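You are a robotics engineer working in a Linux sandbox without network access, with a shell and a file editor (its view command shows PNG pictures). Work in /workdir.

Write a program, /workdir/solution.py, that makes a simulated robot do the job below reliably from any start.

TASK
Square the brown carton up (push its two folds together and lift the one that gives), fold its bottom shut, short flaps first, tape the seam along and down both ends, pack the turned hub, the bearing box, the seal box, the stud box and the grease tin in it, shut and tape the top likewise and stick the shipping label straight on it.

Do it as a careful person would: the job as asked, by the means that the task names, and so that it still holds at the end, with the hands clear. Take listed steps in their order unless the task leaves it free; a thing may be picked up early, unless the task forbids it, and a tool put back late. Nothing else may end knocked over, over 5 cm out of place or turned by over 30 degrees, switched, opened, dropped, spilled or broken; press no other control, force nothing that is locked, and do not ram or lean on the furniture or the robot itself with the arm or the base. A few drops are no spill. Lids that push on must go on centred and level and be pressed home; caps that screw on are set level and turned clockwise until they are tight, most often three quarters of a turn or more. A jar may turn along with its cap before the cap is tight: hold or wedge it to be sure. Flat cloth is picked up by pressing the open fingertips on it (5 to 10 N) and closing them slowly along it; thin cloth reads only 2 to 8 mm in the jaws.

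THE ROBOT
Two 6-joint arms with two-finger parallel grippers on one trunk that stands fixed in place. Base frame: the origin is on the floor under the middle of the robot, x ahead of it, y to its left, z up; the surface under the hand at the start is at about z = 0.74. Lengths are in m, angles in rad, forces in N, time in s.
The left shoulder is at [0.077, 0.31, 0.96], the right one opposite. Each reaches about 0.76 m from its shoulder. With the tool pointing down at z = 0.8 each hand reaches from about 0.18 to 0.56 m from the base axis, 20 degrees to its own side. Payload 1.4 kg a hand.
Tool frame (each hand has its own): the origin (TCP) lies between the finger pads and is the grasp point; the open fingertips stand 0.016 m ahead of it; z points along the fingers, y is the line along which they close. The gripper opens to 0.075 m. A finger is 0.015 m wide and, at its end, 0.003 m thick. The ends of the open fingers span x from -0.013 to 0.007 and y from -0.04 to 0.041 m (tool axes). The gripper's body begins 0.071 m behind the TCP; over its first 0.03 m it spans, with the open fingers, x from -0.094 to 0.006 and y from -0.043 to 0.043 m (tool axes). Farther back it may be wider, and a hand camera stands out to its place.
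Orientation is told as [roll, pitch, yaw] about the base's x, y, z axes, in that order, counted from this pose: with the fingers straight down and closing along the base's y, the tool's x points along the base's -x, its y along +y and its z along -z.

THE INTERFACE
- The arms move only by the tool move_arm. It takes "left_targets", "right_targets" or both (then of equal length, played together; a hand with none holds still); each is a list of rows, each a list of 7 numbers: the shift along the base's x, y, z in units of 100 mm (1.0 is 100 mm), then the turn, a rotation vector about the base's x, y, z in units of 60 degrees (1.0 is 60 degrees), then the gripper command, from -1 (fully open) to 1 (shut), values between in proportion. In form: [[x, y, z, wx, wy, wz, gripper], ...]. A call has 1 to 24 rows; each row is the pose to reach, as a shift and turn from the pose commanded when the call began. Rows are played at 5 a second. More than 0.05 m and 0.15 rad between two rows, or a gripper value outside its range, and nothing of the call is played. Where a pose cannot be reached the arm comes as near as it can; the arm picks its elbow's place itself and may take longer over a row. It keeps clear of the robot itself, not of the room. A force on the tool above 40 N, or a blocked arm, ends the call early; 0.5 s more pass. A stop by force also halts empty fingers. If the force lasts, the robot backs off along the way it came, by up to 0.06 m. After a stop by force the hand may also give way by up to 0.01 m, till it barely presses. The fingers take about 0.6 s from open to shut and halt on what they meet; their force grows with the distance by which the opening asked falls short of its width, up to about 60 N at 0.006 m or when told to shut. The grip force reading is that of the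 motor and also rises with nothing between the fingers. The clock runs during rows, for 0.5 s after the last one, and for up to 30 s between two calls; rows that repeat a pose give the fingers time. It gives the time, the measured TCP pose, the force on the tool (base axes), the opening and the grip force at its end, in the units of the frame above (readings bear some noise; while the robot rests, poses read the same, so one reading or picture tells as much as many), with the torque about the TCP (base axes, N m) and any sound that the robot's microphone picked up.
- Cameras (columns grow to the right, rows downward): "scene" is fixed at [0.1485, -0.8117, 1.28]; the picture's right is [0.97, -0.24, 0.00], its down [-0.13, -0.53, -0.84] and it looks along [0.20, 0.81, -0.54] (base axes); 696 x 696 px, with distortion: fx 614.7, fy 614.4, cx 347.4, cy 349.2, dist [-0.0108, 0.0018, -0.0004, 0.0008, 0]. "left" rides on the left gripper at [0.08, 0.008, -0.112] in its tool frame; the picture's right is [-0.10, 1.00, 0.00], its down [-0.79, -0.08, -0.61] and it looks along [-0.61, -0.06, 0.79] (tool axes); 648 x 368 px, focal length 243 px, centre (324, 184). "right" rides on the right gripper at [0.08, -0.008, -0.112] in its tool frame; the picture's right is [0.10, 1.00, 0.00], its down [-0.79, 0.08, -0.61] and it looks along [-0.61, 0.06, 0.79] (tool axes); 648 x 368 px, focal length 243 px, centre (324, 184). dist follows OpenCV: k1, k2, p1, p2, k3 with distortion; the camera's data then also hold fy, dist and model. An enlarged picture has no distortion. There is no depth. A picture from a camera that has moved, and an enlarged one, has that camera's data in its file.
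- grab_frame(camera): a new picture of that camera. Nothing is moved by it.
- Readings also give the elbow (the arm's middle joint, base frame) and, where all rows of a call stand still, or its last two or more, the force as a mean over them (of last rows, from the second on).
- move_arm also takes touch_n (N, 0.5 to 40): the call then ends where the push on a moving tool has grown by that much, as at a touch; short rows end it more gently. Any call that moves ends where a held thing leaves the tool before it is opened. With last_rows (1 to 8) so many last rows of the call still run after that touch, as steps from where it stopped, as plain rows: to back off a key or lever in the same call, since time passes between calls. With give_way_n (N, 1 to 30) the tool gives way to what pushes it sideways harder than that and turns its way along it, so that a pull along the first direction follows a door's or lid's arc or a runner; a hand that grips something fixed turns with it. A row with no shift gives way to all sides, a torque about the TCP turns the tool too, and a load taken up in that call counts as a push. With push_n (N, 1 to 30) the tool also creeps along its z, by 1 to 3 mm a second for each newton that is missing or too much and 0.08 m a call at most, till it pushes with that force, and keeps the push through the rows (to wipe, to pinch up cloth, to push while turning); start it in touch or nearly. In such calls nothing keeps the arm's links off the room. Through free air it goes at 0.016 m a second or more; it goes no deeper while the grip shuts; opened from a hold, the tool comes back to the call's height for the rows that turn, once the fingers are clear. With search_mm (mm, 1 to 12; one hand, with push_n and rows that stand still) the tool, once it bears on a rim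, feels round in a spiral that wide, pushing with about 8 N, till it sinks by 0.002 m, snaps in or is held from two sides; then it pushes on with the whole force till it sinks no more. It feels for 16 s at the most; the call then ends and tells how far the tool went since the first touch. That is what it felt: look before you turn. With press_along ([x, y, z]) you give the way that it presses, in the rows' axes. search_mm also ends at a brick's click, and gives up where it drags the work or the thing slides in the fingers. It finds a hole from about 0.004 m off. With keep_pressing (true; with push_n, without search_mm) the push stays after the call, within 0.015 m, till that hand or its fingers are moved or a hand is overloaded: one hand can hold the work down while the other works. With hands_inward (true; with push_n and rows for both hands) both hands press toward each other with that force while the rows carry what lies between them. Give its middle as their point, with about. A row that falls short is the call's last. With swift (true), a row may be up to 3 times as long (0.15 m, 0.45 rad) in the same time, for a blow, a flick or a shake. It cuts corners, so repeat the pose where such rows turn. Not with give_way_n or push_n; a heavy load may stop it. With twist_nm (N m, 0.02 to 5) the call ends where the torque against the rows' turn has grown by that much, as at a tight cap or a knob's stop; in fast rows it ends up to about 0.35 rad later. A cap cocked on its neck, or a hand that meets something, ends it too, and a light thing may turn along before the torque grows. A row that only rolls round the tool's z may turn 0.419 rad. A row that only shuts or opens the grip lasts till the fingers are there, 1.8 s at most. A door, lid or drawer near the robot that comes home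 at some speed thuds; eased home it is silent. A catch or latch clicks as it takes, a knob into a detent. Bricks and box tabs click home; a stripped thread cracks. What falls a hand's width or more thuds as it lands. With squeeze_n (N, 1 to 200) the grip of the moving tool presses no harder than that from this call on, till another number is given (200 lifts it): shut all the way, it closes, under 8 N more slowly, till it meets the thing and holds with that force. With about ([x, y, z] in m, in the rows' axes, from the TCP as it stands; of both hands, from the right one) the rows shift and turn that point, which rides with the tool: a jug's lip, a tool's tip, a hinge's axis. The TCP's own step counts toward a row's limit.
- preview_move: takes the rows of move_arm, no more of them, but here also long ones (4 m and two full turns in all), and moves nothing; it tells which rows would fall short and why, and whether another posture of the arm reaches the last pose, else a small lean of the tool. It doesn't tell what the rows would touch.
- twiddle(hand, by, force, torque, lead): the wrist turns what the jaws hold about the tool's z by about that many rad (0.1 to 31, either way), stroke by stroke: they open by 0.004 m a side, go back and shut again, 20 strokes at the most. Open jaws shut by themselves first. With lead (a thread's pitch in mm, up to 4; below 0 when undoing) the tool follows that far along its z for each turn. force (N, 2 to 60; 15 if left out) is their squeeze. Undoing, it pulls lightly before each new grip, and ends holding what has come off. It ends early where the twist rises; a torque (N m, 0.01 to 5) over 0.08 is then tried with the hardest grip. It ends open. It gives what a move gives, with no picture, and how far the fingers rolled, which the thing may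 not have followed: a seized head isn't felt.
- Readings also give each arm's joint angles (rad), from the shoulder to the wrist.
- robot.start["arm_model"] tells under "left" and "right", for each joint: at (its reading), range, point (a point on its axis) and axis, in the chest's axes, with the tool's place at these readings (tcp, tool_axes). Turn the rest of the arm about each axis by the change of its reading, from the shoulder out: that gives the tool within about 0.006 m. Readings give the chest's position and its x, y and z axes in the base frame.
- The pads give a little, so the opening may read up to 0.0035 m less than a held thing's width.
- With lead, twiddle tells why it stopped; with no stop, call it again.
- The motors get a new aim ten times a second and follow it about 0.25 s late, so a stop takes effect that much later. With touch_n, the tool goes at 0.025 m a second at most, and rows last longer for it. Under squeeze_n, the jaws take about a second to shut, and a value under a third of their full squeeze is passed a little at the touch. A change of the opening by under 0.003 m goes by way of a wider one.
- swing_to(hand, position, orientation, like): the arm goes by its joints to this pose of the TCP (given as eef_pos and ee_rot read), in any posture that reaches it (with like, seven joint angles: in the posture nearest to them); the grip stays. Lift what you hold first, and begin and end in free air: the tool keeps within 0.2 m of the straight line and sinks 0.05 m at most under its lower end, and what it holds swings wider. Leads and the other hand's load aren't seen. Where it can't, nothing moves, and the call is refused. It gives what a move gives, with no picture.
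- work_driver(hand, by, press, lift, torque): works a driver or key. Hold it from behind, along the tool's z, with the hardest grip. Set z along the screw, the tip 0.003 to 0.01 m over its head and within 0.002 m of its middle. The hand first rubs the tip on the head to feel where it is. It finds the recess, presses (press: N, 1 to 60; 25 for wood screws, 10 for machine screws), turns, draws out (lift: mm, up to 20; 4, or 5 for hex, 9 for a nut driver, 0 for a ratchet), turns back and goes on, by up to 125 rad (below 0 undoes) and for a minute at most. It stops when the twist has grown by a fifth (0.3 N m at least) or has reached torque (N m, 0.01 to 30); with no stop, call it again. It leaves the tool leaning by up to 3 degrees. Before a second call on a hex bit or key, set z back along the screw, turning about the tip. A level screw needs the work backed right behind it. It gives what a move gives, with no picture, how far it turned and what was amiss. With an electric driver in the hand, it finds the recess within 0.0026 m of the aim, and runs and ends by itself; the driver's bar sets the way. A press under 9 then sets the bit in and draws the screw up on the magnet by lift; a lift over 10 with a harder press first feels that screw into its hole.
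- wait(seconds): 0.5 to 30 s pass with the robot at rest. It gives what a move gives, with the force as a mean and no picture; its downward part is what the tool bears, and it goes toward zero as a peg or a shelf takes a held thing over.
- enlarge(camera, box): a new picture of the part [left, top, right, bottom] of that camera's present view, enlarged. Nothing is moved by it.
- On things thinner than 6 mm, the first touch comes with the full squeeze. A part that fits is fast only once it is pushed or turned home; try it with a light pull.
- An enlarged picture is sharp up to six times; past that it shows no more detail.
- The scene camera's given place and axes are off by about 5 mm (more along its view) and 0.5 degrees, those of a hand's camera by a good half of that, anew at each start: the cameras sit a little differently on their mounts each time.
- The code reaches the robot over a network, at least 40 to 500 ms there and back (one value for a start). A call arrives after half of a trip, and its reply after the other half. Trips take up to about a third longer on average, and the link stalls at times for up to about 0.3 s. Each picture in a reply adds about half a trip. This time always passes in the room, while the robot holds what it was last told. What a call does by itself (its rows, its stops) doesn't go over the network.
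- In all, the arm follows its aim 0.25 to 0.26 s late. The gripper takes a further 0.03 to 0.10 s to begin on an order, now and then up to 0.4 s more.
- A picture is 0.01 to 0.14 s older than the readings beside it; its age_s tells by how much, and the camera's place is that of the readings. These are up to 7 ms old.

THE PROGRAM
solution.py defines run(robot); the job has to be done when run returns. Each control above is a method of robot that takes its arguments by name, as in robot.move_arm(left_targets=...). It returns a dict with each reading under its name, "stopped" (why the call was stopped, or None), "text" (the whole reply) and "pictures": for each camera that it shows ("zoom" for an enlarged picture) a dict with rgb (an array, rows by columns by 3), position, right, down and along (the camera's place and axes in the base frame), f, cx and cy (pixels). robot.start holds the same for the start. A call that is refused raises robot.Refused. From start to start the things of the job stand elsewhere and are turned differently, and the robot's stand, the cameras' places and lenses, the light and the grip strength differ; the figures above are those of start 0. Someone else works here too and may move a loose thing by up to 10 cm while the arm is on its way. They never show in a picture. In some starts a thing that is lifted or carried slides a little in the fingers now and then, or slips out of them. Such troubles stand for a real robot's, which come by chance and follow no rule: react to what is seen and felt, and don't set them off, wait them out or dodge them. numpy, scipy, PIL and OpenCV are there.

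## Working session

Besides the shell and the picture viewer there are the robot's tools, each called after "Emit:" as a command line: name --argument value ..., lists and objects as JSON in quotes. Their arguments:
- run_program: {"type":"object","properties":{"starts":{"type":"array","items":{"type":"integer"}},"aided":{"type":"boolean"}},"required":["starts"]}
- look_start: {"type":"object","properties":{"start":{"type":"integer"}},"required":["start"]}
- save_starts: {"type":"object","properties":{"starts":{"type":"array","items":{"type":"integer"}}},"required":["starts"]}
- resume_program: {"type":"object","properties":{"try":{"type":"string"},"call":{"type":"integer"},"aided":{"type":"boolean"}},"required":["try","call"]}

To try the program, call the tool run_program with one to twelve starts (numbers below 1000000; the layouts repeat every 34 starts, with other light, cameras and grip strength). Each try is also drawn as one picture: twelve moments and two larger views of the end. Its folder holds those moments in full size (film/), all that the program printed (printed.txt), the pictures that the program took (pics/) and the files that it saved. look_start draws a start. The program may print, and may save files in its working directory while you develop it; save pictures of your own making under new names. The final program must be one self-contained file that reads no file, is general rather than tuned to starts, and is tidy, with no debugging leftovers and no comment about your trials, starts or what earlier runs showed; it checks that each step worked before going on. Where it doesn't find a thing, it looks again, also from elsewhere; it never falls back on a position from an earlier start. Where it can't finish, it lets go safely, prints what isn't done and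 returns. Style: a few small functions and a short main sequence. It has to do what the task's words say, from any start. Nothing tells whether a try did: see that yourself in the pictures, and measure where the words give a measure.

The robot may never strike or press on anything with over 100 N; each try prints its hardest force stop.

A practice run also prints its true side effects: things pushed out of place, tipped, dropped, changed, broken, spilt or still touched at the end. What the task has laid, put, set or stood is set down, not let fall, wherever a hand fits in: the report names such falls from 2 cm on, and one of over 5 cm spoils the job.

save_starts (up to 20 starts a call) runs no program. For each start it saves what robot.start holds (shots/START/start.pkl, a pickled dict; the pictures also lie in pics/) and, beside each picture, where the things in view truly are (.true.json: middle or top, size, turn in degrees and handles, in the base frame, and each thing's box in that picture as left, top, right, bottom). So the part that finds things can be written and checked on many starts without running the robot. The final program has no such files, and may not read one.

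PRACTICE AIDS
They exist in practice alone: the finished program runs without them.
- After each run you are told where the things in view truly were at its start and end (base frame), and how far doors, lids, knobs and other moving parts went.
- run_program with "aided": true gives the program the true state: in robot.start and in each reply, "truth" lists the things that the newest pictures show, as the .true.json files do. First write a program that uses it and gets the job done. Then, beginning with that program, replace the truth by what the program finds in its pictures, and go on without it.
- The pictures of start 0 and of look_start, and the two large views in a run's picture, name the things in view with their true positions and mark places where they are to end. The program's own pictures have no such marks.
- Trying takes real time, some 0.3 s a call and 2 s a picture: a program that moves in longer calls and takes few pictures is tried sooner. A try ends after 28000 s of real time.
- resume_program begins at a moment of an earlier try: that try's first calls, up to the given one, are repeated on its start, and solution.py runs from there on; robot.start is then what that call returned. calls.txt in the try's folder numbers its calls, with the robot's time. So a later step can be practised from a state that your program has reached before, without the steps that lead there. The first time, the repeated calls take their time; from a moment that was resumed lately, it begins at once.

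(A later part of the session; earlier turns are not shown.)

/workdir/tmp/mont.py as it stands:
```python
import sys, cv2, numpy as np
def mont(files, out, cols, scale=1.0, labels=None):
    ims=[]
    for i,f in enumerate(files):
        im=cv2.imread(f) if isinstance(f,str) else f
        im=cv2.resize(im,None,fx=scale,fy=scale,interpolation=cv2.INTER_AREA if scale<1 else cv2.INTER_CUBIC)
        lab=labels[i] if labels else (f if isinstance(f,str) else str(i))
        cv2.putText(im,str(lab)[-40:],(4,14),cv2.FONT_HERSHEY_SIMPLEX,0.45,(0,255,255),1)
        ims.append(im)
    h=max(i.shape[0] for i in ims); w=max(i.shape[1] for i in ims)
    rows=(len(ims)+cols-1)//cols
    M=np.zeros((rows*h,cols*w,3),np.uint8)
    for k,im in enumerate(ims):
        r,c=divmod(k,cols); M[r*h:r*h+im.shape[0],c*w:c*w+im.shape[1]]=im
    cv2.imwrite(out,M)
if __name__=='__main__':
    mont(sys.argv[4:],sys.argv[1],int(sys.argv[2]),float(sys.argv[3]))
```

```bash
cd /workdir && cat dev/goods.py dev/plan.py dev/main.py
```

```text
Berth = namedtuple('Berth', 'u v z way lean tilt')
BERTHS = {'turned hub': Berth(0, -0.025, 0.003, 180, 0, 0), 'bearing box': Berth(0.07, 0.006, 0.006, 0, 30, 7),
          'seal box': Berth(-0.068, 0.006, 0.006, 180, 30, 7), 'stud box': Berth(0, 0.037, 0.005, 180, 0, 16),
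          'grease tin': Berth(0.002, 0.027, 0.034, 180, 0, 7)}
WEIGHTS = {'turned hub': 1.8, 'bearing box': 1.2, 'seal box': 0.7, 'stud box': 1.2, 'grease tin': 0.7}
LEANS, SKEWS = (0, 20, 35, 46, 52), (0, 15, -15, 30, -30)


def girth(name):
    return 0.037 if name == 'turned hub' else GOODS[name][1]


def grip_aim(name, spot, lean, up=0.0, slack=0.03):
    """The aim for a hand round a good; the jaws close across the spot's heading."""
    faced = facing(spot.heading, lean)
    return Aim(spot(0, 0, up + (0.0345 if name == 'turned hub' else 0.024)) + faced @ FINGERTIP, faced, jaws(girth(name) + slack))


def holds(name, spot, skews=(0,)):
    """The spot with all headings at which a hand can close on the good."""
    ways = range(0, 360, 20 if name in ROUND else 180 if name == 'stud box' else 90)
    return [spot.moved(degrees=way + skew) for skew in (skews[:1] if name in ROUND else skews) for way in ways]


def handy(rig, arm, name, spots, lean):
    """Of these spots, the first at which an arm can easily hold a good; and that ease."""
    near, loose = rig.others([name]), rig.others([name, 'table'])

    def eases(spot):
        low = grip_aim(name, spot, lean)
        yield from (rig.ease(arm, aim, near) for aim in (low, grip_aim(name, spot, lean, 0.07)))
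        yield 10 * gap(arm.balls(arm.solve(*arm.tool(low))[0], low.grip)[-2:], loose)
    return best_of(spots, eases, 0.1)


def taking(rig, arm, name, leans, place=None, skews=SKEWS):
    """The easiest hold and lean with which an arm can take a good where it stands, or at a place; and that ease."""
    def eases(way):
        yield min(handy(rig, arm, name, [way[0]], way[1])[1], 0.1) - 0.0015 * way[2]
    skews = skews[:1 if name in ROUND else 5 if name == 'stud box' else 3]
    ways = [(spot, lean, abs(skew)) for skew in skews for lean in leans for spot in holds(name, place or rig.goods[name], (skew,))]
    (spot, lean, _), ease = best_of(ways, eases, 0.1)
    return spot, lean, ease


def free_spots(rig, name, favoured, taboo=()):
    """Places for a good, well apart from all else, the nearest to a favoured one first."""
    places = within(table_places(0.02), rig.low + 0.042, rig.high - (0.045, 0.05))
    blocks = rig.others((name, 'table', 'leaflet'))
    places = [at for at in places if gap(np.r_[at, 0.058][None], blocks) > 0 and (not taboo or gap(np.r_[at, 0.046][None], taboo) > 0)]
    return [Spot(at, 0) for at in sorted(places, key=lambda at: np.linalg.norm(at[:2] - favoured))]


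def approach_good(rig, arm, name, aim):
    """Bring a hand over a good and make sure that it still stands where it stood."""
    before = rig.goods[name]
    park(rig, rig.arms[arm is rig.left])
    rig.travel({arm: aim})
    if np.linalg.norm(see_good(rig, name, before, arm).at - before.at) > 0.02:
        raise Upset(f'the {name} has been moved')
    return rig.goods[name]


def take_good(rig, arm, name, spot, lean):
    now = approach_good(rig, arm, name, grip_aim(name, spot, lean, 0.07))
    spot = min(holds(name, now if name not in ROUND else Spot(now.at, spot.heading), SKEWS), key=spot.off)
    for up in (0.03, 0.0):
        rig.follow({arm: [grip_aim(name, spot, lean, up)]}, speed=0.1)
        rig.settle(arm, within=0.002)
    rig.go(arm, grip=SHUT, hold=3)
    log('grip', name, arm.width)  # DEV
    if not -0.008 < arm.width - girth(name) < (0.016 if name == 'stud box' else 0.006):
        raise Upset(f'the {name} is not in the hand')
    arm.work_with(FINGERTIP, (WEIGHTS[name], np.zeros(3)), (0, 0, 0.005, 0.035))
    rig.carried = name, spot, lean
    del rig.blocks[name]
    rig.shift(arm, 0.07 * Z, speed=0.12)
    log('grip sag', (arm.at - arm.aim.at) * 1000)  # DEV


def put_good(rig, arm, aim, over):
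    """Lower the held good by aims that are given for a height and a slack of the jaws, and let it go."""
    shut = lambda up: aim(up, 0)._replace(grip=SHUT)
    for up in (over, 0.012):
        rig.follow({arm: [shut(up)]}, speed=0.1)
        rig.settle(arm, within=0.002)
    rig.follow({arm: [shut(-0.003)]}, speed=0.04, hold=1)
    log('down', (arm.at - shut(0).at) * 1000)  # DEV
    arm.work_with(FINGERTIP)
    rig.follow({arm: [aim(0, 0)._replace(grip=SHUT)]})
    rig.follow({arm: [aim(0, 0.013)]}, hold=2)
    rig.follow({arm: [aim(0.035, 0.013), aim(over + 0.03, 0.013)]}, speed=0.1)


def set_down(rig, arm, place=None):
    """Set the held good down on a place, or else where it was taken."""
    name, taken, lean = rig.carried
    place = place or taken
    rig.travel({arm: grip_aim(name, place, lean, 0.07)._replace(grip=SHUT)})
    put_good(rig, arm, lambda up, slack: grip_aim(name, place, lean, up, slack), 0.04)
    see_good(rig, name, place, arm)


def slide_way(rig, name):
    """With which arm, held how, and to where a good can best be slid; and how easy that is."""
    spot, top, near = rig.goods[name], GOODS[name][2] * Z, rig.others([name])

    def eases(way):
        arm, faced, goal = way
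        yield 10 * min(*(goal.at[:2] - rig.low), *(rig.high - goal.at[:2])) - 0.3
        yield 10 * clearance([spot.toward(goal, share).block(GOODS[name]) for share in (0.5, 1)], rig.others((name, 'table'))) - 0.02
        yield from (rig.ease(arm, Aim(at + top, faced, SHUT), near) for at in (spot.at, spot.at + 0.04 * Z, goal.at))
        if goal not in taken:
            taken[goal] = max(taking(rig, taker, name, LEANS, goal)[2] for taker in rig.arms)
        yield taken[goal]
    goals, taken = [Spot(spot.at + far * turn(Z, way) @ X, spot.heading) for far in (0.05, 0.08, 0.11) for way in range(90, 271, 30)], {}
    return best_of([(arm, facing(heading(spot.at - arm.shoulder) + off, *style), goal) for goal in goals for arm in rig.arms for off in (0, -25, 25)
                    for style in ((25, 0), (40, 0), (50, 0), (50, -90), (50, 90), (65, -90), (65, 90))], eases, 0.07)


def slide_good(rig, name):
    """Slide a good that no hand can close on to a better place, under a fingertip."""
    (arm, faced, goal), ease = slide_way(rig, name)
    log('move slide', arm.name, name, goal.at, np.degrees(np.arccos(-faced[2, 2])).round(), round(ease, 2))  # DEV
    if ease < 0:
        raise Stuck(f'the {name} is out of reach')
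    on = lambda spot, up, push=np.zeros(3): Aim(spot(0, 0, GOODS[name][2] + up), faced, SHUT, push)
    spot = approach_good(rig, arm, name, on(rig.goods[name], 0.04))
    rig.follow({arm: [on(spot, 0.012)]}, speed=0.1)
    rig.settle(arm)
    pull = 2 * unit(goal.at - spot.at) - 5 * Z
    rig.follow({arm: [on(spot, 0, -5 * Z)]}, speed=0.05, hold=1)
    rig.follow({arm: [on(spot, 0, pull), on(goal, 0, pull)]}, speed=0.05, hold=1)
    shot(rig, 'slid', goal.at, .25)  # DEV
    rig.follow({arm: [on(goal, 0, -5 * Z), on(goal, 0.003), on(goal, 0.06)]}, speed=0.05)
    see_good(rig, name, goal, arm)


def move_good(rig, arm, name, targets):
    """Have an arm take a good to the first of some spots that it reaches well; tells whether it could."""
    def eases(lean):
        yield taking(rig, arm, name, [lean])[2]
        yield handy(rig, arm, name, places, lean)[1]
    places = [spot for target in targets for spot in holds(name, target)]
    lean, ease = best_of(LEANS, eases, 0.1)
    log('move', arm.name, name, lean, round(ease, 2))  # DEV
    if ease > 0.02:
        place = handy(rig, arm, name, places, lean)[0]
        take_good(rig, arm, name, *taking(rig, arm, name, [lean])[:2])
        set_down(rig, arm, place)
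    return ease > 0.02


def relay_spots(rig, arm, name, leans):
    """A few spots at which an arm could take a good with ease."""
    spots = []
    for free in free_spots(rig, name, (rig.low[0] + 0.08, 0.02)):
        way, far = heading(free.at - arm.shoulder), np.linalg.norm((free.at - arm.shoulder)[:2])
        found = [handy(rig, arm, name, [free.moved(degrees=way + by) for by in (0, 30, -30, 60, -60, 90, -90)], lean)
                 for lean in leans if far < 0.48 + 0.0033 * lean]
        spots += [spot for spot, ease in found if ease > 0.07][:1]
        if len(spots) > 7:
            break
    return spots


def hand_over(rig, arm, name, leans):
    """Tells whether an arm can take a good with one of these leans; if not, the good is moved to or toward where it can."""
    if taking(rig, arm, name, leans, None, SKEWS if len(leans) > 1 else SKEWS[:3])[2] > 0.04:
        return True
    other = rig.arms[arm is rig.left]
    if not any(taking(rig, mover, name, LEANS)[2] > 0.02 and move_good(rig, mover, name, relay_spots(rig, arm, name, wanted))
               for mover, wanted in ((other, leans), (arm, leans), (other, LEANS[:4]))):
        slide_good(rig, name)
    return False


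def berth_aim(carton, name, up, slack):
    u, v, z, way, lean, tilt = BERTHS[name]
    spot, tilted = carton.spot.moved(u, v, way), turn(carton.spot.a, tilt)
    aim = grip_aim(name, spot, lean, 0, slack)
    rise = z + up + abs(sincos(tilt)[0]) * GOODS[name][1] / 2
    return Aim(spot(0, 0, rise) + tilted @ (aim.at - spot.at), tilted @ aim.R, aim.grip)


def pack_good(rig, name):
    R, lean = rig.right, BERTHS[name].lean
    if not len(R.held):
        if len(rig.left.held):
            set_down(rig, rig.left)
        until(rig, 'spread the short flaps', lambda: max(rig.carton.flaps[[1, 3]]) < -22, lambda: spread_short(rig), 3)
        bring(rig, rig.folding)
        if not hand_over(rig, R, name, [lean]):
            return
        take_good(rig, R, name, *taking(rig, R, name, [lean], None, SKEWS[:3])[:2])
    rig.travel({R: berth_aim(rig.carton, name, 0.19 - BERTHS[name].z, 0)._replace(grip=SHUT)})
    carton = see_carton(rig)
    put_good(rig, R, lambda up, slack: berth_aim(carton, name, up, slack), 0.15 - BERTHS[name].z)
    del rig.goods[name]
    rig.eyes.hand(R); log('shot', last_pic(), TRUTH.get(name) and (((TRUTH[name]['centre'] - carton.spot.at) @ carton.spot.R * 1000).round(), TRUTH[name].get('tilt')))  # DEV


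def pack(rig):
    for name in BERTHS:
        until(rig, f'pack the {name}', lambda: name not in rig.goods, lambda: pack_good(rig, name), 8)


def stow(rig, zones):
    """Put the goods out of the zones in which the carton is to be worked, and within reach of the left hand."""
    L = rig.left

    def step(name):
        for arm in rig.arms:
            if len(arm.held):
                set_down(rig, arm)
        if hand_over(rig, L, name, LEANS) and not move_good(rig, L, name, free_spots(rig, name, (0.36, 0.2), zones)[:25]):
            slide_good(rig, name)

    def clear(name):
        return name in rig.blocks and clearance([rig.blocks[name]], zones) > 0.002 and np.linalg.norm((rig.goods[name].at - L.shoulder)[:2]) < 0.665

    for name in sorted(GOODS, key=lambda name: rig.goods[name].at[0]):
        until(rig, f'move the {name} aside', lambda: clear(name), lambda: step(name), 6)


SEALED = np.repeat([0.0, 90.0], 4)


def near_spots(x, y, way, ways):
    """Spots round a favoured one, the nearest first."""
    spots = [Spot((x + dx, y + dy), way + by) for dx in np.arange(-0.04, 0.101, 0.02) for dy in np.arange(-0.16, 0.121, 0.02) for by in ways]
    return sorted(spots, key=Spot((x, y), way).off)


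def room(rig, blocks):
    """How far (dm) some blocks stay from the things that remain in their places."""
    return 10 * clearance(blocks, rig.others(('table', 'carton', *GOODS)))


def footing(rig, spot):
    """How far (dm) a standing carton stays from the table's near edge."""
    return 10 * (cuboid(spot.block((LONG, WIDE, HIGH)))[:, 0].min() - rig.low[0])


def both_ends_up(spot):
    return Carton(spot, True, 90, np.zeros(8)), Carton(spot, True, 90, SEALED)


def opening_station(rig):
    def eases(spot):
        yield 30 * (min(spot(0.018, -0.132)[0], spot(0.28, -0.03)[0]) - rig.low[0]) - 0.2
        yield from (opening_hands(rig, spot.moved(0, v), gaping)[-1] for gaping, v in ((False, 0), (True, 0.014)))
        yield drag_holds(rig, rig.carton.base, spot)[1]
        tube = flat_carton(spot.moved(0, 0.02)).opened(90)
        yield Carry(rig, tube, tube._replace(spot=rig.folding)).ease
    return best_of(near_spots(max(rig.low[0] + 0.15, 0.43), -0.17, -90, (0, -10, 10, -20, 20, -30)), eases, 0.07)


def folding_station(rig):
    """Where the short flaps are folded and the goods are packed."""
    def eases(spot):
        upturned, upright = both_ends_up(spot)
        yield footing(rig, spot) - 0.08
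        yield room(rig, upright.bent((1, 3), -80).boards()) - 0.1
        yield room(rig, upturned._replace(standing=False).boards()) - 0.05
        yield from (rig.ease(rig.right, berth_aim(upright, name, up, 0), rig.others(['carton', 'table'])) for name in BERTHS for up in (0, 0.09))
        for carton, first in ((upright, -60), (upturned, -25)):
            yield from (ease for _, ease in short_styles(rig, carton, ((first,), (30,), (70,), (140,))).values())
        taped, lying = both_ends_up(rig.taping), upright._replace(standing=False)
        yield from (Carry(rig, *ends).ease for ends in ((lying, upturned), (taped[0], lying), (lying, upright), (upright, taped[1]), (upturned, taped[0])))
    return best_of(near_spots(max(rig.low[0] + 0.13, 0.41), -0.17, -85, (0, -10, 10, -20)), eases, 0.06)


def taping_station(rig):
    """Where the long flaps are folded and taped."""
    L, R = rig.arms

    def eases(spot):
        yield np.interp(footing(rig, spot), (-0.35, -0.25, -0.06), (-0.1, 0.03, 0.06))
        yield room(rig, both_ends_up(spot)[1].boards()) - 0.1
        for carton in both_ends_up(spot)[::-1]:
            near = rig.others(['carton', 'roll', 'handle'])
            yield from (rig.ease(L, aim, near) for aim in (steadying_aim(carton, 0, 15, 3), astride_aim(carton, 0, 0.03, 16)))
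            hold_gun(rig, REVERSED)
            rolling = [roller_aim(rig, carton, *pose) for pose in ROLLER_WAY]
            rolling = [rig.ease(R, aim, near) for aim in rolling] + [rig.apart(steadying_aim(carton), aim) - 0.42 for aim in rolling[-3:-1]]
            R.work_with(FINGERTIP)
            rig.grasp = None
            yield from rolling
            yield from (ease for _, ease in long_styles(rig, carton).values())
        yield from (Carry(rig, carton, carton).ease for carton in both_ends_up(spot))
    return best_of(near_spots(max(rig.low[0] + 0.12, 0.4), -0.2, -50, (0, 8, 15, -8)), eases, 0.06)


def labelling_station(rig):
    def eases(spot):
        carton = rig.carton._replace(spot=spot)
        yield footing(rig, spot) + 0.12
        yield room(rig, carton.boards()) - 0.1
        yield label_style(rig, carton)[1]
        yield Carry(rig, rig.carton, carton).ease
    return best_of(near_spots(*rig.carton.spot.at[:2], rig.carton.spot.heading, (0, -10, 10)), eases, 0.06)


def plan_stations(rig):
    """Choose where to work on the carton; gives the zones that have to be free of goods."""
    things = rig.blocks
    rig.blocks = {name: block for name, block in things.items() if name not in GOODS}
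    rig.taping, c = taping_station(rig)
    rig.folding, b = folding_station(rig)
    rig.opening, a = opening_station(rig)
    log('plan', *('%.2f,%.2f,%.0f e%.2f |' % (*s.at[:2], s.heading, e) for s, e in ((rig.opening, a), (rig.folding, b), (rig.taping, c))))  # DEV
    rig.blocks = things
    dragged = [rig.carton.base.toward(rig.opening, share).block((0.39, 0.27, 0.1), 0.075) for share in (0.3, 0.6, 1)]
    return dragged + [rig.opening.block((0.38, 0.32, 0.1), 0, -0.01), rig.folding.block((0.4, 0.24, 0.1)), rig.taping.block((0.36, 0.22, 0.1))]


def make_room(rig):
    """Put the tape gun and the goods out of the way of the work."""
    rig.gun_rest = gun_rest(rig)
    move_gun(rig, rig.gun_rest)
    stow(rig, plan_stations(rig))


def turn_upright(rig):
    for _ in range(2):
        roll_over(rig, rig.folding)


def put_gun_back(rig):
    park(rig, rig.left)
    move_gun(rig, rig.gun_home or rig.gun)


def let_go(rig):
    """Set down what the hands hold and take them away from the work."""
    with suppress(Stuck, rig.robot.Refused):
        withdraw(rig)
        if rig.grasp:
            lay_gun(rig, rig.gun_rest)
        for arm in rig.arms:
            if len(arm.held):
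                set_down(rig, arm)
    with suppress(Stuck, rig.robot.Refused):
        park(rig, *rig.arms)


STEPS = (('find the things', survey),
         ('make room', make_room),
         ('square the carton up', square),
         ('stand it bottom up', lambda rig: roll_over(rig, rig.folding)),
         ('fold the short bottom flaps', fold_shorts),
         ('fold the long bottom flaps', fold_longs),
         ('tape the bottom', tape),
         ('turn the carton upright', turn_upright),
         ('pack the goods', pack),
         ('fold the short top flaps', fold_shorts),
         ('fold the long top flaps', fold_longs),
         ('tape the top', tape),
         ('stick the label on', stick_label),
         ('put the tape gun back', put_gun_back))
```

```bash
cd /workdir && cat dev/shapes.py dev/see.py dev/dbg.py dev/dev_run.py; cat sum.sh at.sh mk.sh
```

```text
GOODS = {'turned hub': (0.052, 0.052, 0.03), 'bearing box': (0.052, 0.052, 0.02), 'seal box': (0.052, 0.052, 0.022),
         'stud box': (0.07, 0.042, 0.028), 'grease tin': (0.05, 0.05, 0.026)}
PAINT = {'stud box': 'yellow', 'seal box': 'green', 'bearing box': 'blue', 'grease tin': 'red', 'turned hub': 'grey'}
ROUND = ('turned hub', 'grease tin')
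LONG, WIDE, HIGH, FLAP, BOARD = 0.21, 0.15, 0.092, 0.0755, 0.003
GUN_HEIGHT, LABEL_HEIGHT, LABEL_BERTH = 0.028, 0.075, 0.039
ORIGIN = Spot((0, 0), 0)


class Carton(namedtuple('Carton', 'spot standing wall flaps')):
    """Where the carton's middle is, whether it stands on an end, and the angles of its walls and flaps.

    The flaps go near, right, far, left: first those on top, or toward the robot while it lies, then the others."""

    def boards(self):
        sine, cosine = sincos(self.wall)
        long, short = LONG * X, WIDE * (cosine * X + sine * Z)
        corners = (0 * X, long, long + short, short) + 0.004 * max(cosine, 0) ** 2 * np.outer((0, 0, 1, 1), Z)
        boards = []
        for k, side in enumerate((long, short, -long, -short)):
            along, length, half = unit(side), np.linalg.norm(side), HIGH / 2 - 0.003 * (k % 2)
            inward = np.cross(along, Y)
            middle = corners[k] + (side - long - short) / 2
            boards.append(Block(middle, np.c_[along, Y, inward], vec(length / 2 + BOARD / 2, half, BOARD / 2)))
            for end, angle in ((-Y, self.flaps[k]), (Y, self.flaps[k + 4])):
                out = sincos(angle)[1] * end + sincos(angle)[0] * inward
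                boards.append(Block(middle + half * end + out * FLAP / 2, np.c_[along, out, np.cross(along, out)],
                                    vec(length / 2 - 0.002, FLAP / 2, BOARD / 2)))
        R, at = self.spot.R @ turn(X, -90 * self.standing), self.spot(0, 0, self.middle)
        return [Block(at + R @ board.at, R @ board.R, board.half) for board in boards]

    def solids(self):
        return [(cuboid(board), 'brown') for board in self.boards()]

    @property
    def middle(self):
        if not self.standing:
            return (WIDE * sincos(self.wall)[0] + BOARD) / 2
        return HIGH / 2 + (BOARD / 2 if self.flaps[4] > 45 else FLAP)

    @property
    def rim(self):
        return self.middle + HIGH / 2

    @property
    def base(self):
        """The spot of the wall on which it lies."""
        return self.spot.moved(-WIDE / 2 * sincos(self.wall)[1])

    def opened(self, wall):
        return self._replace(spot=self.base.moved(WIDE / 2 * sincos(wall)[1]), wall=wall)

    def rolled(self, spot):
        return Carton(spot, not self.standing, 90, np.roll(self.flaps, 4 * self.standing))

    def hull(self):
        corners = (np.vstack([cuboid(board) for board in self.boards()]) - self.spot.at) @ self.spot.R
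        low, high = corners.min(axis=0), corners.max(axis=0)
        return Block(self.spot(*(low + high) / 2), self.spot.R, (high - low) / 2)

    def variants(self):
        """The shapes that it may have taken."""
        if not self.standing:
            return [self.opened(wall) for wall in (2, 15, 45, 75, 110)]
        return [self.bent((1, 3), short).bent((0, 2), long)
                for short, long in ((-35, 0), (0, 0), (50, 0), (88, 0), (90, (0, 50)), (90, 50), (90, 90))]

    def bent(self, which, angle):
        flaps = self.flaps.copy()
        flaps[list(which)] = angle
        return self._replace(flaps=flaps)


def flat_carton(base):
    return Carton(base, False, 90, np.zeros(8)).opened(2.0)


def good_solids(name, spot):
    if name == 'grease tin':
        return [(drum(spot, 0.025, 0.016, 0.026), 'red')]
    if name == 'turned hub':
        return [(drum(spot, 0.0265, 0.005, 0.009), 'thing'), (drum(spot, 0.0185, 0.009, 0.03), 'thing')]
    return [(cuboid(spot.block(GOODS[name])), 'thing')]


def gun_solids(at, R):
    """The tape gun with its middle at a point, its length along R's x and its roll's axis along R's z."""
    parts = [(drum(ORIGIN, 0.054, -0.022, 0.026, 0.037, 0.0085), 'brown'),
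             (drum(ORIGIN, 0.036, 0.0262, 0.027, 0.037, 0.0085), 'red'),
             (drum(ORIGIN, 0.012, -0.023, 0.025, 0.1415, -0.0505), 'thing'),
             (cuboid(Block(ORIGIN(-0.09, -0.017, 0.001), ORIGIN.R, vec(0.063, 0.0095, 0.015))), 'red')]
    return [(at + (points - ORIGIN.at) @ R.T, colour) for points, colour in parts]


def lying_gun(spot):
    return gun_solids(spot(0, 0, GUN_HEIGHT), spot.R)


def label_solids(spot):
    """The label, and the feeder that it juts out of."""
    return [(cuboid(Block(spot(0, 0, LABEL_HEIGHT), spot.R, vec(0.05, 0.032, 0.0003))), 'white'),
            (cuboid(spot.block((0.108, 0.11, 0.073), 0.035)), 'thing')]


LOOKOUTS = (((0.30, 0.22, 0.99, -5, 0, 0), (0.28, -0.52, 0.98, -15, 0, 0)),
            ((0.42, 0.16, 0.95, -65, 15, 0), (0.38, -0.42, 0.95, 60, 15, 0)),
            ((0.33, 0.02, 0.95, -35, 15, 35), (0.32, -0.30, 0.93, 0, 25, -30)),
            ((0.30, 0.30, 1.00, 0, 10, 0), (0.32, -0.06, 0.97, 25, 5, -10)),
            ((0.38, 0.20, 1.00, -15, 30, 0), (0.36, -0.49, 1.00, -32, 30, 0)))


def look_round(rig, up=0.0):
    """Views of the whole table from several sides; a hand that holds something stays where it is."""
    views = []
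    for poses in LOOKOUTS:
        free = {arm: Aim(vec(*pose[:3]) + up * Z, facing(*pose[3:]), OPEN) for arm, pose in zip(rig.arms, poses) if not len(arm.held)}
        rig.travel(free)
        views += [rig.eyes.hand(arm) for arm in free]
    return views + [rig.eyes.fixed()]


def seek(rig, what, finder, at, arms):
    """What a finder makes of the views from here, or else of views from all round."""
    for up in (None, 0.06, 0.1):
        views = look_round(rig, up) if up else [rig.eyes.close_up(at)] + [rig.eyes.hand(arm) for arm in arms]
        if what != 'carton':
            if up:
                note_carton(rig, find_carton(views, [rig.carton], False) or rig.carton)
            for view in views:
                view.hide(cuboid(rig.blocks['carton']))
        found = finder(views)
        if found is not None:
            return found
    raise Stuck(f'the {what} is not to be seen')


def note_carton(rig, carton):
    rig.carton, rig.blocks['carton'] = carton, carton.hull()
    check_carton(rig)  # DEV
    return carton


def see_carton(rig, *guesses):
    guesses = guesses or (rig.carton,)
    middle, loose = guesses[0].spot(0, 0, guesses[0].middle), np.any([guess.flaps[:4] != rig.carton.flaps[:4] for guess in guesses], axis=0)
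    return note_carton(rig, seek(rig, 'carton', lambda views: find_carton(views, guesses, loose), middle, rig.arms))


def note_gun(rig, gun):
    rig.gun = gun
    rig.blocks.update(roll=gun.block((0.17, 0.125, 0.06), 0.068), handle=gun.block((0.14, 0.024, 0.046), -0.085, -0.017))
    check_spot(rig, 'red tape gun', gun)  # DEV
    return gun


def see_gun(rig, guess):
    def finder(views):
        views[1].doubt[2] = 0.009
        return find_gun(views, around(guess, 0.13, 0.015), guess.heading + np.arange(-45, 46, 15))
    return note_gun(rig, seek(rig, 'tape gun', finder, guess.at, [rig.right]))


def note_label(rig, label):
    rig.label = label
    rig.blocks.update(feeder=label.block((0.115, 0.118, 0.076), 0.036), label=Block(label(-0.035, 0, 0.073), label.R, vec(0.017, 0.033, 0.006)))
    check_spot(rig, 'shipping label', label.moved(degrees=-90))  # DEV
    return label


def see_label(rig, guess):
    finder = lambda views: find_label(views, around(guess, 0.12, 0.012), guess.heading + np.arange(-30, 31, 15))
    return note_label(rig, seek(rig, 'label', finder, guess.at, [rig.left]))


def label_views(rig, at):
    held, rig.left.held = rig.left.held, rig.left.held[:0]
    views = [rig.eyes.close_up(at, 0.3), rig.eyes.hand(rig.right)]
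    rig.left.held = held
    return views


def see_held_label(rig, guess, z):
    """Where the label hangs over the table, as the left hand holds its near end at a height."""
    label, quality = fit_label(label_views(rig, guess(0, 0, z)), guess, z, 26, 8)
    log('note held label q%.2f' % quality, ((label.at - guess.at) @ guess.R * 1000).round(), round(label.heading - guess.heading, 1)); check_spot(rig, 'shipping label', label.moved(degrees=-90))  # DEV
    if quality < 0.25:
        rig.left.work_with(FINGERTIP)
        raise Upset('the label is not in the hand')
    return label


def see_laid_label(rig):
    guess, z = see_carton(rig).spot.moved(0, LABEL_BERTH), rig.carton.rim + 0.002
    label, quality = fit_label(label_views(rig, guess(0, 0, z)), guess, z, 0, 1)
    log('note laid label q%.2f' % quality, ((label.at - guess.at) @ guess.R * 1000).round(), round(label.heading - guess.heading, 1), TRUTH.get('shipping label'), TRUTH.get('brown carton', {}).get('yaw'))  # DEV
    if quality < 0.3:
        raise Stuck('the label is not to be seen on the carton')
    return label


def note_good(rig, name, spot):
    rig.goods[name], rig.blocks[name] = spot, spot.block(GOODS[name])
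    check_spot(rig, name, spot)  # DEV
    return spot


def open_places(rig, places, but=()):
    """Those of the places that lie on the free table and on no known thing."""
    return clear_of(within(places, rig.low + 0.015, rig.high - (0.045, 0.015)), rig.others(('table', 'label', *but)))


def see_good(rig, name, guess, arm):
    def finder(views):
        places = around(guess, 0.13, 0.008) if len(views) < 4 else table_places(0.012)
        return find_good(views, name, open_places(rig, places, [name]))
    return note_good(rig, name, seek(rig, name, finder, guess.at, [arm]))


def take_stock(rig, views):
    """Set the cameras and arms right by the flat carton's outline and find all things; tells whether all were found."""
    carton, found = find_flat(views)
    log('flat q %.2f' % found.quality)  # DEV
    if found.quality < 0.55:
        return False
    views = rig.eyes.learn(found.errors, views)
    rig.note(rig.reply)
    for arm in rig.arms:
        arm.reset(OPEN)
    gun = find_gun(views, table_places(0.02), range(-180, 180, 15))
    label = find_label(views, table_places(0.015), range(-45, 46, 15))
    if gun is None or label is None:
        return False
    note_carton(rig, carton), note_gun(rig, gun), note_label(rig, label)
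    rig.low, rig.high = free_table(views, carton.spot, [carton.hull(), label.block((0.15, 0.12, 0.07), 0.02)])
    rig.blocks['table'] = Block(vec(rig.low[0] + 0.4, 0, TABLE - 0.1), np.eye(3), vec(0.4, 1, 0.1))
    rig.blocks['leaflet'] = Block(vec(rig.high[0] + 0.145, 0, TABLE + 0.1), turn(Y, 20), vec(0.1, 1, 0.18))
    log('table', rig.low, rig.high)  # DEV
    for name in PAINT:
        spot = find_good(views, name, open_places(rig, table_places(0.012), [name]))
        if spot is None:
            return False
        note_good(rig, name, spot)
    return True


def survey(rig):
    first = [rig.eyes.view(rig.robot.start['pictures'][name], arm) for name, arm in (('scene', None), ('left', rig.left), ('right', rig.right))]
    if not (take_stock(rig, first + look_round(rig)) or any(take_stock(rig, look_round(rig, up)) for up in (0.0, 0.04))):
        raise Stuck('not all things of the job are to be seen')


# ---- development only ----
import os, time, json, pickle, glob
np.set_printoptions(precision=3, suppress=True, linewidth=200)
_log = open('trace.txt', 'a')
TRUTH, SEEN = {}, []
def log(*a):
    print(*a, file=_log, flush=True)
def _trace(self, arm, reply):
    extra = [k + ':' + str(reply[k])[:80] for k in reply if not k.startswith(('left_', 'right_', 'chest')) and k not in ('truth', 'pictures', 'text', 'time', 'stopped') and 'joints allow' not in k and 'stop' not in k]
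    f = lambda v, k=1: ','.join('%d' % round(x * k) for x in v)
    log(arm.name[0].upper(), 't%.0f' % reply['time'], 'at', f(arm.at, 1000), 'e', f(arm.at - arm.aim.at, 1000),
        'd', f(np.degrees(rotvec(arm.R @ arm.aim.R.T))), 'F', f(arm.force), 'w%.1f' % (1000 * arm.width), 'c%d/%d' % (1000 * np.linalg.norm(arm.sent[0] - arm.p), np.degrees(np.linalg.norm(rotvec(arm.sent[1] @ arm.R.T)))), reply['stopped'] or '', *extra)
Rig.trace = _trace
def last_pic():
    return os.path.basename(max(glob.glob('pics/*.png') or ['p/0_-'], key=lambda f: (int(f.split('/')[1].split('_')[0]), f)))[:-4]
def start_no():
    return int(os.getcwd().rsplit('start', 1)[1].split('_')[0])
def wrap(d, p): return (d + p / 2) % p - p / 2
class Spy:
    def __init__(self, robot): self.r, self.start, self.Refused, self.t = robot, robot.start, robot.Refused, robot.start['time']
    def __getattr__(self, name):
        def call(**k):
            r = getattr(self.r, name)(**k); self.t = r.get('time', self.t)
            if name in ('move_arm',): TRUTH.clear()
            for t in r.get('truth') or []: TRUTH[t['name'].replace('brown carton ', '')] = t
            return r
        return call
_view = Eyes.view
def _view2(self, picture, holder=None):
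    with open('views.pkl', 'ab') as f:
        pickle.dump((last_pic(), {k: v for k, v in picture.items() if k != 'rgb'}, holder and holder.name, {k: v for k, v in RIG.reply.items() if k.startswith(('left_', 'right_', 'time'))}, self.errors, [a.held for a in self.arms], getattr(RIG, 'carton', None) and (RIG.carton.spot.at, RIG.carton.spot.heading, *RIG.carton[1:]), dict(TRUTH)), f)
    return _view(self, picture, holder)
Eyes.view = _view2
def nows():
    return ' '.join('%s=%d' % (''.join(w[0] for w in k.split()), round(v['now'])) for k, v in sorted(TRUTH.items()) if 'now' in v and abs(v['now']) > 2 and k not in ('back wall', 'right wall'))
def check_carton(rig):
    c, t = rig.carton, TRUTH.get('brown carton'); e = ''
    if t:
        sn, co = sincos(c.wall)
        front = c.base(0, 0) if not c.standing else c.spot(-.075 * co, -.0735 * sn) if c.flaps[4] < 45 else c.spot(0, .0735)
        e = 'err %d,%d,%.0f' % (*((front - t['centre']) @ c.spot.R * 1000)[:2].round(), wrap(c.spot.heading - t['yaw'], 180)) + (' tilt %s' % t.get('tilt') if abs(wrap(t.get('tilt', 0), 90)) > 2 else '')
    log('##', last_pic()[:3], '%.3f,%.3f,%.0f w%.0f' % (*c.spot.at[:2], c.spot.heading, c.wall), c.flaps[:4].round().astype(int), e, nows())
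def check_spot(rig, name, s):
    t = TRUTH.get(name)
    log('#', name[:8], '%.3f,%.3f,%.0f' % (*s.at[:2], s.heading), 'err %d,%d,%.0f' % (*((s.at - t['centre']) * 1000)[:2].round(), wrap(s.heading - t['yaw'], 1 if name in ROUND else 90)) if t else '')
def shot(rig, tag, p, size=.45):
    rig.eyes.close_up(p, size); log('shot', last_pic()[:3], tag, nows())
def freeze(v):
    return ('Spot', v.at, v.heading) if isinstance(v, Spot) else (type(v).__name__, *map(freeze, v)) if isinstance(v, tuple) and hasattr(v, '_fields') else {k: freeze(x) for k, x in v.items()} if isinstance(v, dict) else ('T', *map(freeze, v)) if isinstance(v, tuple) else ('v', v)
def thaw(v):
    return {k: thaw(x) for k, x in v.items()} if isinstance(v, dict) else v[1] if v[0] == 'v' else Spot(*v[1:]) if v[0] == 'Spot' else tuple(map(thaw, v[1:])) if v[0] == 'T' else globals()[v[0]](*map(thaw, v[1:]))
def checkpoint(rig, k, name):
    rig.note(rig.robot.wait(seconds=0.5))
    state = {n: freeze(v) for n, v in vars(rig).items() if n not in ('robot', 'left', 'right', 'arms', 'reply', 'eyes')}
    pickle.dump((name, state, rig.eyes.errors, [{n: freeze(v) for n, v in vars(a).items()} for a in rig.arms], rig.start0), open('/workdir/ckpt/%d_%.2f.pkl' % (start_no(), rig.robot.t), 'wb'))
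    log('=====', name, 't=%.2f' % rig.robot.t, 'cpu %.0f' % time.process_time(), time.strftime('%T'))
def resumed(robot):
    global RIG
    s = robot.start
    if s['time'] < 1:
        RIG = Rig(Spy(robot)); RIG.start0 = {k: v for k, v in s.items() if k != 'truth'}
        pickle.dump(RIG.start0, open('start.pkl', 'wb'))
        return RIG, None
    f = min(glob.glob('/workdir/ckpt/%d_*.pkl' % start_no()), key=lambda f: abs(float(f.split('_')[-1][:-4]) - s['time']))
    name, state, errors, arms, start0 = pickle.load(open(f, 'rb')); log('resume', f, name, s['time'])
    spy = Spy(robot); spy.start = start0; pickle.dump(start0, open('start.pkl', 'wb'))
    RIG = rig = Rig(spy); rig.eyes.learn(errors, [])
    for n, v in state.items(): setattr(rig, n, thaw(v))
    for a, d in zip(rig.arms, arms): vars(a).update({n: thaw(v) for n, v in d.items()})
    rig.note(s)
    return rig, name
def run_steps(robot, steps):
    rig, name = resumed(robot)
    names = [n for n, _ in steps]
    for k, (n, step) in list(enumerate(steps))[names.index(name) if name else 0:]:
        if k and n != name: checkpoint(rig, k, n)
        try: step(rig)
        except Exception as e:
            import traceback; log('note FAIL', n, repr(e), [(f.name, f.lineno) for f in traceback.extract_tb(e.__traceback__)][2:]); print('FAIL', n, repr(e)[:100]); let_go(rig); return
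    checkpoint(rig, 99, 'end')


NAMES = 'survey room square stand short long tape flip pack short2 long2 tape2 label home park'.split()
def run(robot):
    run_steps(robot, list(zip(NAMES, [step for _, step in STEPS] + [let_go])))
#!/bin/bash
# sum.sh starts...: compact trace of the last run of each start
cd /workdir; for s in "$@"; do d=$(ls -d runs/*start$s | tail -1); echo "--- $d"; grep -E "${G:-^(#|=|carry|fold|gun|lip|hook|note|shot|carton s|flat q|table|plan)|reach|heard|force|blocked|left the}" $d/trace.txt | grep -vE "${V:-^$}" | sed -E 's/hand out of reach, approached as far as the arm can://; s/np.float64//g' | cut -c1-${W:-150} | tail -${T:-200}; tail -${P:-3} $d/printed.txt | cut -c1-200; done
#!/bin/bash
# at.sh run_dir_prefix : call numbers of checkpoints
cd /workdir; for d in runs/$1*; do echo -n "$(basename $d): "; grep "^=====" $d/trace.txt | while read a n t r; do t=${t#t=}; awk -v t=$t -v n=$n '$4=="wait" && ($2-t)^2<0.01 {printf "%s=%s ", n, $1}' $d/calls.txt; done; echo; done
#!/bin/bash
# usage: mk.sh [main part]  (dev build; default dev_run.py)
cd /workdir/dev; cat core.py eyes.py rig.py shapes.py look.py see.py dbg.py box.py tape.py goods.py label.py plan.py main.py ${1:-dev_run.py} > ../solution.py; python3 -m py_compile ../solution.py && python3 -m pyflakes ../solution.py 2>/dev/null | grep undefined; date
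```

```bash
cd /workdir && G='^(=====|note|plan|move|carry|hook|##|fold)|leant|left the|reach|blocked|force' V='^note [0-9]+ [0-9]+ r|^note tape \[' W=190 P=0 T=24 ./sum.sh 179 184 186
```

```text
--- runs/064_start179
## 142 0.441,-0.276,-98 w6 [-1 -1  0 -1] err -4,2,0 lw=6
## 153 0.462,-0.184,-93 w84 [-1 -1  1 -1] err -6,2,-0 bbf=-15 fbf=-4 lbf=35 lw=80
===== stand t=191.80 cpu 26 23:05:54
carry [(0, 55, 60), (75.7541753682257, 60, 0)] 0.15
## 160 0.465,-0.161,-116 w81 [ 0 -3  0 -1] err -4,-2,1 bbf=-11 fbf=-4 lbf=32 lw=80
note turn the carton over the carton has been moved
## 165 0.471,-0.163,-117 w83 [ 0 -3  0  0] err -4,4,0 bbf=-11 lbf=32 lw=80
carry [(-70.96191364550995, 50, 45), (79.03808635449005, 60, -45)] 0.12
## 172 0.471,-0.160,-119 w83 [ 0 -5  1  0] err -6,3,-2 lbf=32 lw=80
## 183 0.412,-0.164,-85 w86 [ 0 -6  0  0] err -4,0,0 lbf=32 lw=82
carry [(0, 55, 60), (80.02719372302407, 60, -45)] 0.15
## 213 0.416,-0.169,-84 w82 [-2 -2 -1  0] err -4,4,1 bbf=-11 lw=82
## 226 0.418,-0.174,-81 w82 [ -4  -4 -11   0] err -3,5,0 bbf=-11 lbf=31 lw=83
===== short t=297.40 cpu 40 23:08:21
carry [(0, 65, 0), (82.04339216210651, 60, -45)] 0.15
## 232 0.418,-0.174,-81 w83 [ -3  -3 -11   0] err -2,5,-0 lbf=31 lw=83
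## 244 0.410,-0.173,-82 w83 [ -3  -3 -11   0] err -2,5,0 bbf=-11 lbf=31 lw=83
carry [(0, 65, 0), (81.63146266354768, 60, -45)] 0.15
## 249 0.410,-0.174,-82 w83 [ -3  -3 -11   0] err -2,4,0 lbf=31 lw=83
## 261 0.410,-0.174,-82 w82 [ -3  -4 -12   0] err -2,5,0 bbf=-11 lbf=31 lw=83
carry [(0, 65, 0), (81.70034118126608, 60, -45)] 0.15
## 266 0.409,-0.174,-82 w82 [ -3  -4 -12   0] err -3,4,0 lbf=31 lw=83
## 276 0.410,-0.174,-81 w82 [ -4  -4 -12   0] err -2,4,0 bbf=-11 lbf=31 lw=83
note FAIL short Stuck('could not move the carton') [('until', 1221), ('<lambda>', 1533), ('fold_short', 1459), ('bring', 1407), ('until', 1226)]
--- runs/064_start184
## 143 0.437,-0.246,-90 w3 [ 2  1  2 -1]  
## 154 0.437,-0.245,-90 w12 [ 1  0  1 -2] err -5,1,-0 lw=12
hook 38.0 pin 34.0 -15.0 0 0.08
## 161 0.438,-0.245,-90 w12 [ 0 -1  0 -1] err -5,1,-0 lw=12
## 172 0.450,-0.246,-92 w9 [ 0  0  0 -2] err -7,1,-0 lw=9
## 184 0.455,-0.183,-92 w81 [-2 -3 -1 -1] err -6,2,-1 lw=80
===== stand t=260.70 cpu 22 23:06:52
carry [(0, 75, 30), (86.74772817474859, 60, -45)] 0.08
R t271 at 455,-326,821 e 4,-3,5 d 0,-1,0 F -1,2,0 w0.3 c18/8 stopped in row 11 (left hand): the force on the tool passed its limit at 41 N (the readings are from after the stop); the command
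note turn the carton over stopped in row 11 (left hand): the force on the tool passed its limit at 41 N (the readings are from after the stop); the commanded pose is now the measured one
## 195 0.457,-0.184,-91 w81 [-2 -4 -3  0] err -4,1,-0 lw=80
carry [(0, 75, 30), (86.91287314789341, 60, -45)] 0.07
## 201 0.457,-0.180,-91 w81 [-1 -4 -3  1] err -9,0,-0 lw=80
note turn the carton over the left hand is held up
## 208 0.457,-0.184,-91 w82 [-1 -5 -3  1] err -4,0,-0 lw=80
carry [(0, 75, 30), (86.91491915530084, 60, -45)] 0.07
## 214 0.457,-0.179,-91 w81 [-1 -5 -3  2] err -10,0,-0 lw=80
note turn the carton over the left hand is held up
## 221 0.457,-0.183,-91 w82 [-1 -5 -3  2] err -5,0,-0 lw=80
carry [(0, 75, 30), (86.91128668352962, 60, -45)] 0.07
## 227 0.457,-0.179,-91 w81 [ 0 -5 -3  2] err -10,0,-0 lw=80
note turn the carton over the left hand is held up
## 234 0.457,-0.183,-91 w82 [-1 -6 -3  2] err -5,0,-0 lw=80
note FAIL stand Stuck('could not turn the carton over') [('roll_over', 1417), ('until', 1226)]
--- runs/064_start186
note square the carton up right hand out of reach, approached as far as the arm can
## 143 0.326,-0.283,-96 w2 [ 1  1 -1 -4] err 2,0,0 
## 149 0.326,-0.283,-96 w2 [ 2  1 -1 -4] err 2,0,0 
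L t210 at 303,-120,762 e 1,0,9 d 0,0,0 F 2,-2,0 w0.0 c51/7  right row 1 (row 1: the arm would meet the robot's body; short by 0.007 m and 0.0 rad)
R t210 at 317,-377,769 e 0,1,16 d 0,0,0 F 0,0,0 w0.0 c33/4  right row 1 (row 1: the arm would meet the robot's body; short by 0.007 m and 0.0 rad)
note square the carton up right hand out of reach, approached as far as the arm can
R t216 at 317,-376,769 e 19,-9,-104 d 0,0,0 F 1,-1,-1 w0.0 c109/3  right row 2 (row 2: the arm would meet the robot's body; short by 0.012 m and 0.0 rad)
## 161 0.326,-0.284,-96 w2 [ 2  1 -1 -4] err 3,0,0 
## 166 0.326,-0.284,-96 w2 [ 2  1 -1 -4] err 2,0,0 
L t228 at 301,-122,772 e -1,-2,2 d 0,0,0 F 0,0,0 w0.0 c3/1  right row 1 (row 1: the arm would meet the robot's body; short by 0.023 m and 0.0 rad)
R t228 at 316,-378,794 e 0,0,24 d 0,0,0 F 0,0,0 w0.0 c20/3  right row 1 (row 1: the arm would meet the robot's body; short by 0.023 m and 0.0 rad)
note square the carton up right hand out of reach, approached as far as the arm can
## 175 0.326,-0.283,-96 w2 [ 2  1 -1 -4] err 2,0,0 
## 181 0.326,-0.283,-96 w2 [ 2  1 -1 -4] err 1,0,0 
L t245 at 302,-121,775 e -1,-1,5 d 0,0,0 F 0,0,2 w0.0 c5/1  right row 1 (row 1: the arm would meet the robot's body; short by 0.022 m and 0.0 rad)
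R t245 at 317,-377,794 e 0,1,24 d 0,0,0 F 0,0,1 w0.0 c21/3  right row 1 (row 1: the arm would meet the robot's body; short by 0.022 m and 0.0 rad)
note square the carton up right hand out of reach, approached as far as the arm can
## 190 0.326,-0.283,-96 w2 [ 1  1 -1 -4] err 2,0,0 
## 195 0.326,-0.283,-96 w2 [ 1  1 -1 -4] err 1,0,0 
L t262 at 304,-120,772 e 1,-1,2 d 0,0,0 F 0,0,1 w0.0 c4/1  right row 1 (row 1: the arm would meet the robot's body; short by 0.024 m and 0.0 rad)
R t262 at 316,-380,795 e -1,-2,25 d 0,0,0 F 0,1,1 w0.0 c21/3  right row 1 (row 1: the arm would meet the robot's body; short by 0.024 m and 0.0 rad)
note square the carton up right hand out of reach, approached as far as the arm can
## 204 0.326,-0.283,-96 w2 [ 1  1 -1 -4] err 2,0,0 
note FAIL square Stuck('could not square the carton up') [('until', 1226)]
```

```bash
cd /workdir && grep -n -A14 "===== stand" runs/064_start184/trace.txt | cut -c1-200; ls runs/064_start184/pics | sed -n '186,205p' | tr '\n' ' '; python3 tmp/mont.py tmp/a.png 3 0.6 runs/064_start184/pics/19[3-9]_*.png runs/064_start184/pics/20[01]_*.png
```

```text
187:===== stand t=260.70 cpu 22 23:06:52
188-carry [(0, 75, 30), (86.74772817474859, 60, -45)] 0.08
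189-L t267 at 472,-48,875 e 3,0,2 d 0,0,0 F 1,0,1 w59.7 c7/4 
190-L t268 at 476,-46,871 e 18,-3,55 d -3,-4,3 F -24,11,28 w59.7 c53/5 
191-R t271 at 455,-326,821 e 4,-3,5 d 0,-1,0 F -1,2,0 w0.3 c18/8 stopped in row 11 (left hand): the force on the tool passed its limit at 41 N (the readings are from after the stop); the commanded pos
192-R t272 at 455,-326,821 e 0,0,0 d 0,0,0 F 0,0,0 w0.3 c14/8 
193-note turn the carton over stopped in row 11 (left hand): the force on the tool passed its limit at 41 N (the readings are from after the stop); the commanded pose is now the measured one
194-L t275 at 489,-12,1002 e 18,-4,49 d -3,-4,4 F 0,0,0 w59.7 c47/5 
195-R t278 at 452,-359,909 e 0,1,-2 d 0,0,0 F 4,-3,0 w0.3 c11/9 
196-carton q 0.85
197-## 195 0.457,-0.184,-91 w81 [-2 -4 -3  0] err -4,1,-0 lw=80
198-carry [(0, 75, 30), (86.91287314789341, 60, -45)] 0.07
199-R t282 at 454,-327,818 e -1,-3,2 d 0,0,0 F -4,2,0 w0.3 c14/8 
200-L t285 at 481,-46,875 e 21,-2,60 d -3,-5,3 F 0,0,1 w59.7 c58/5 
201-carton q 0.82
```

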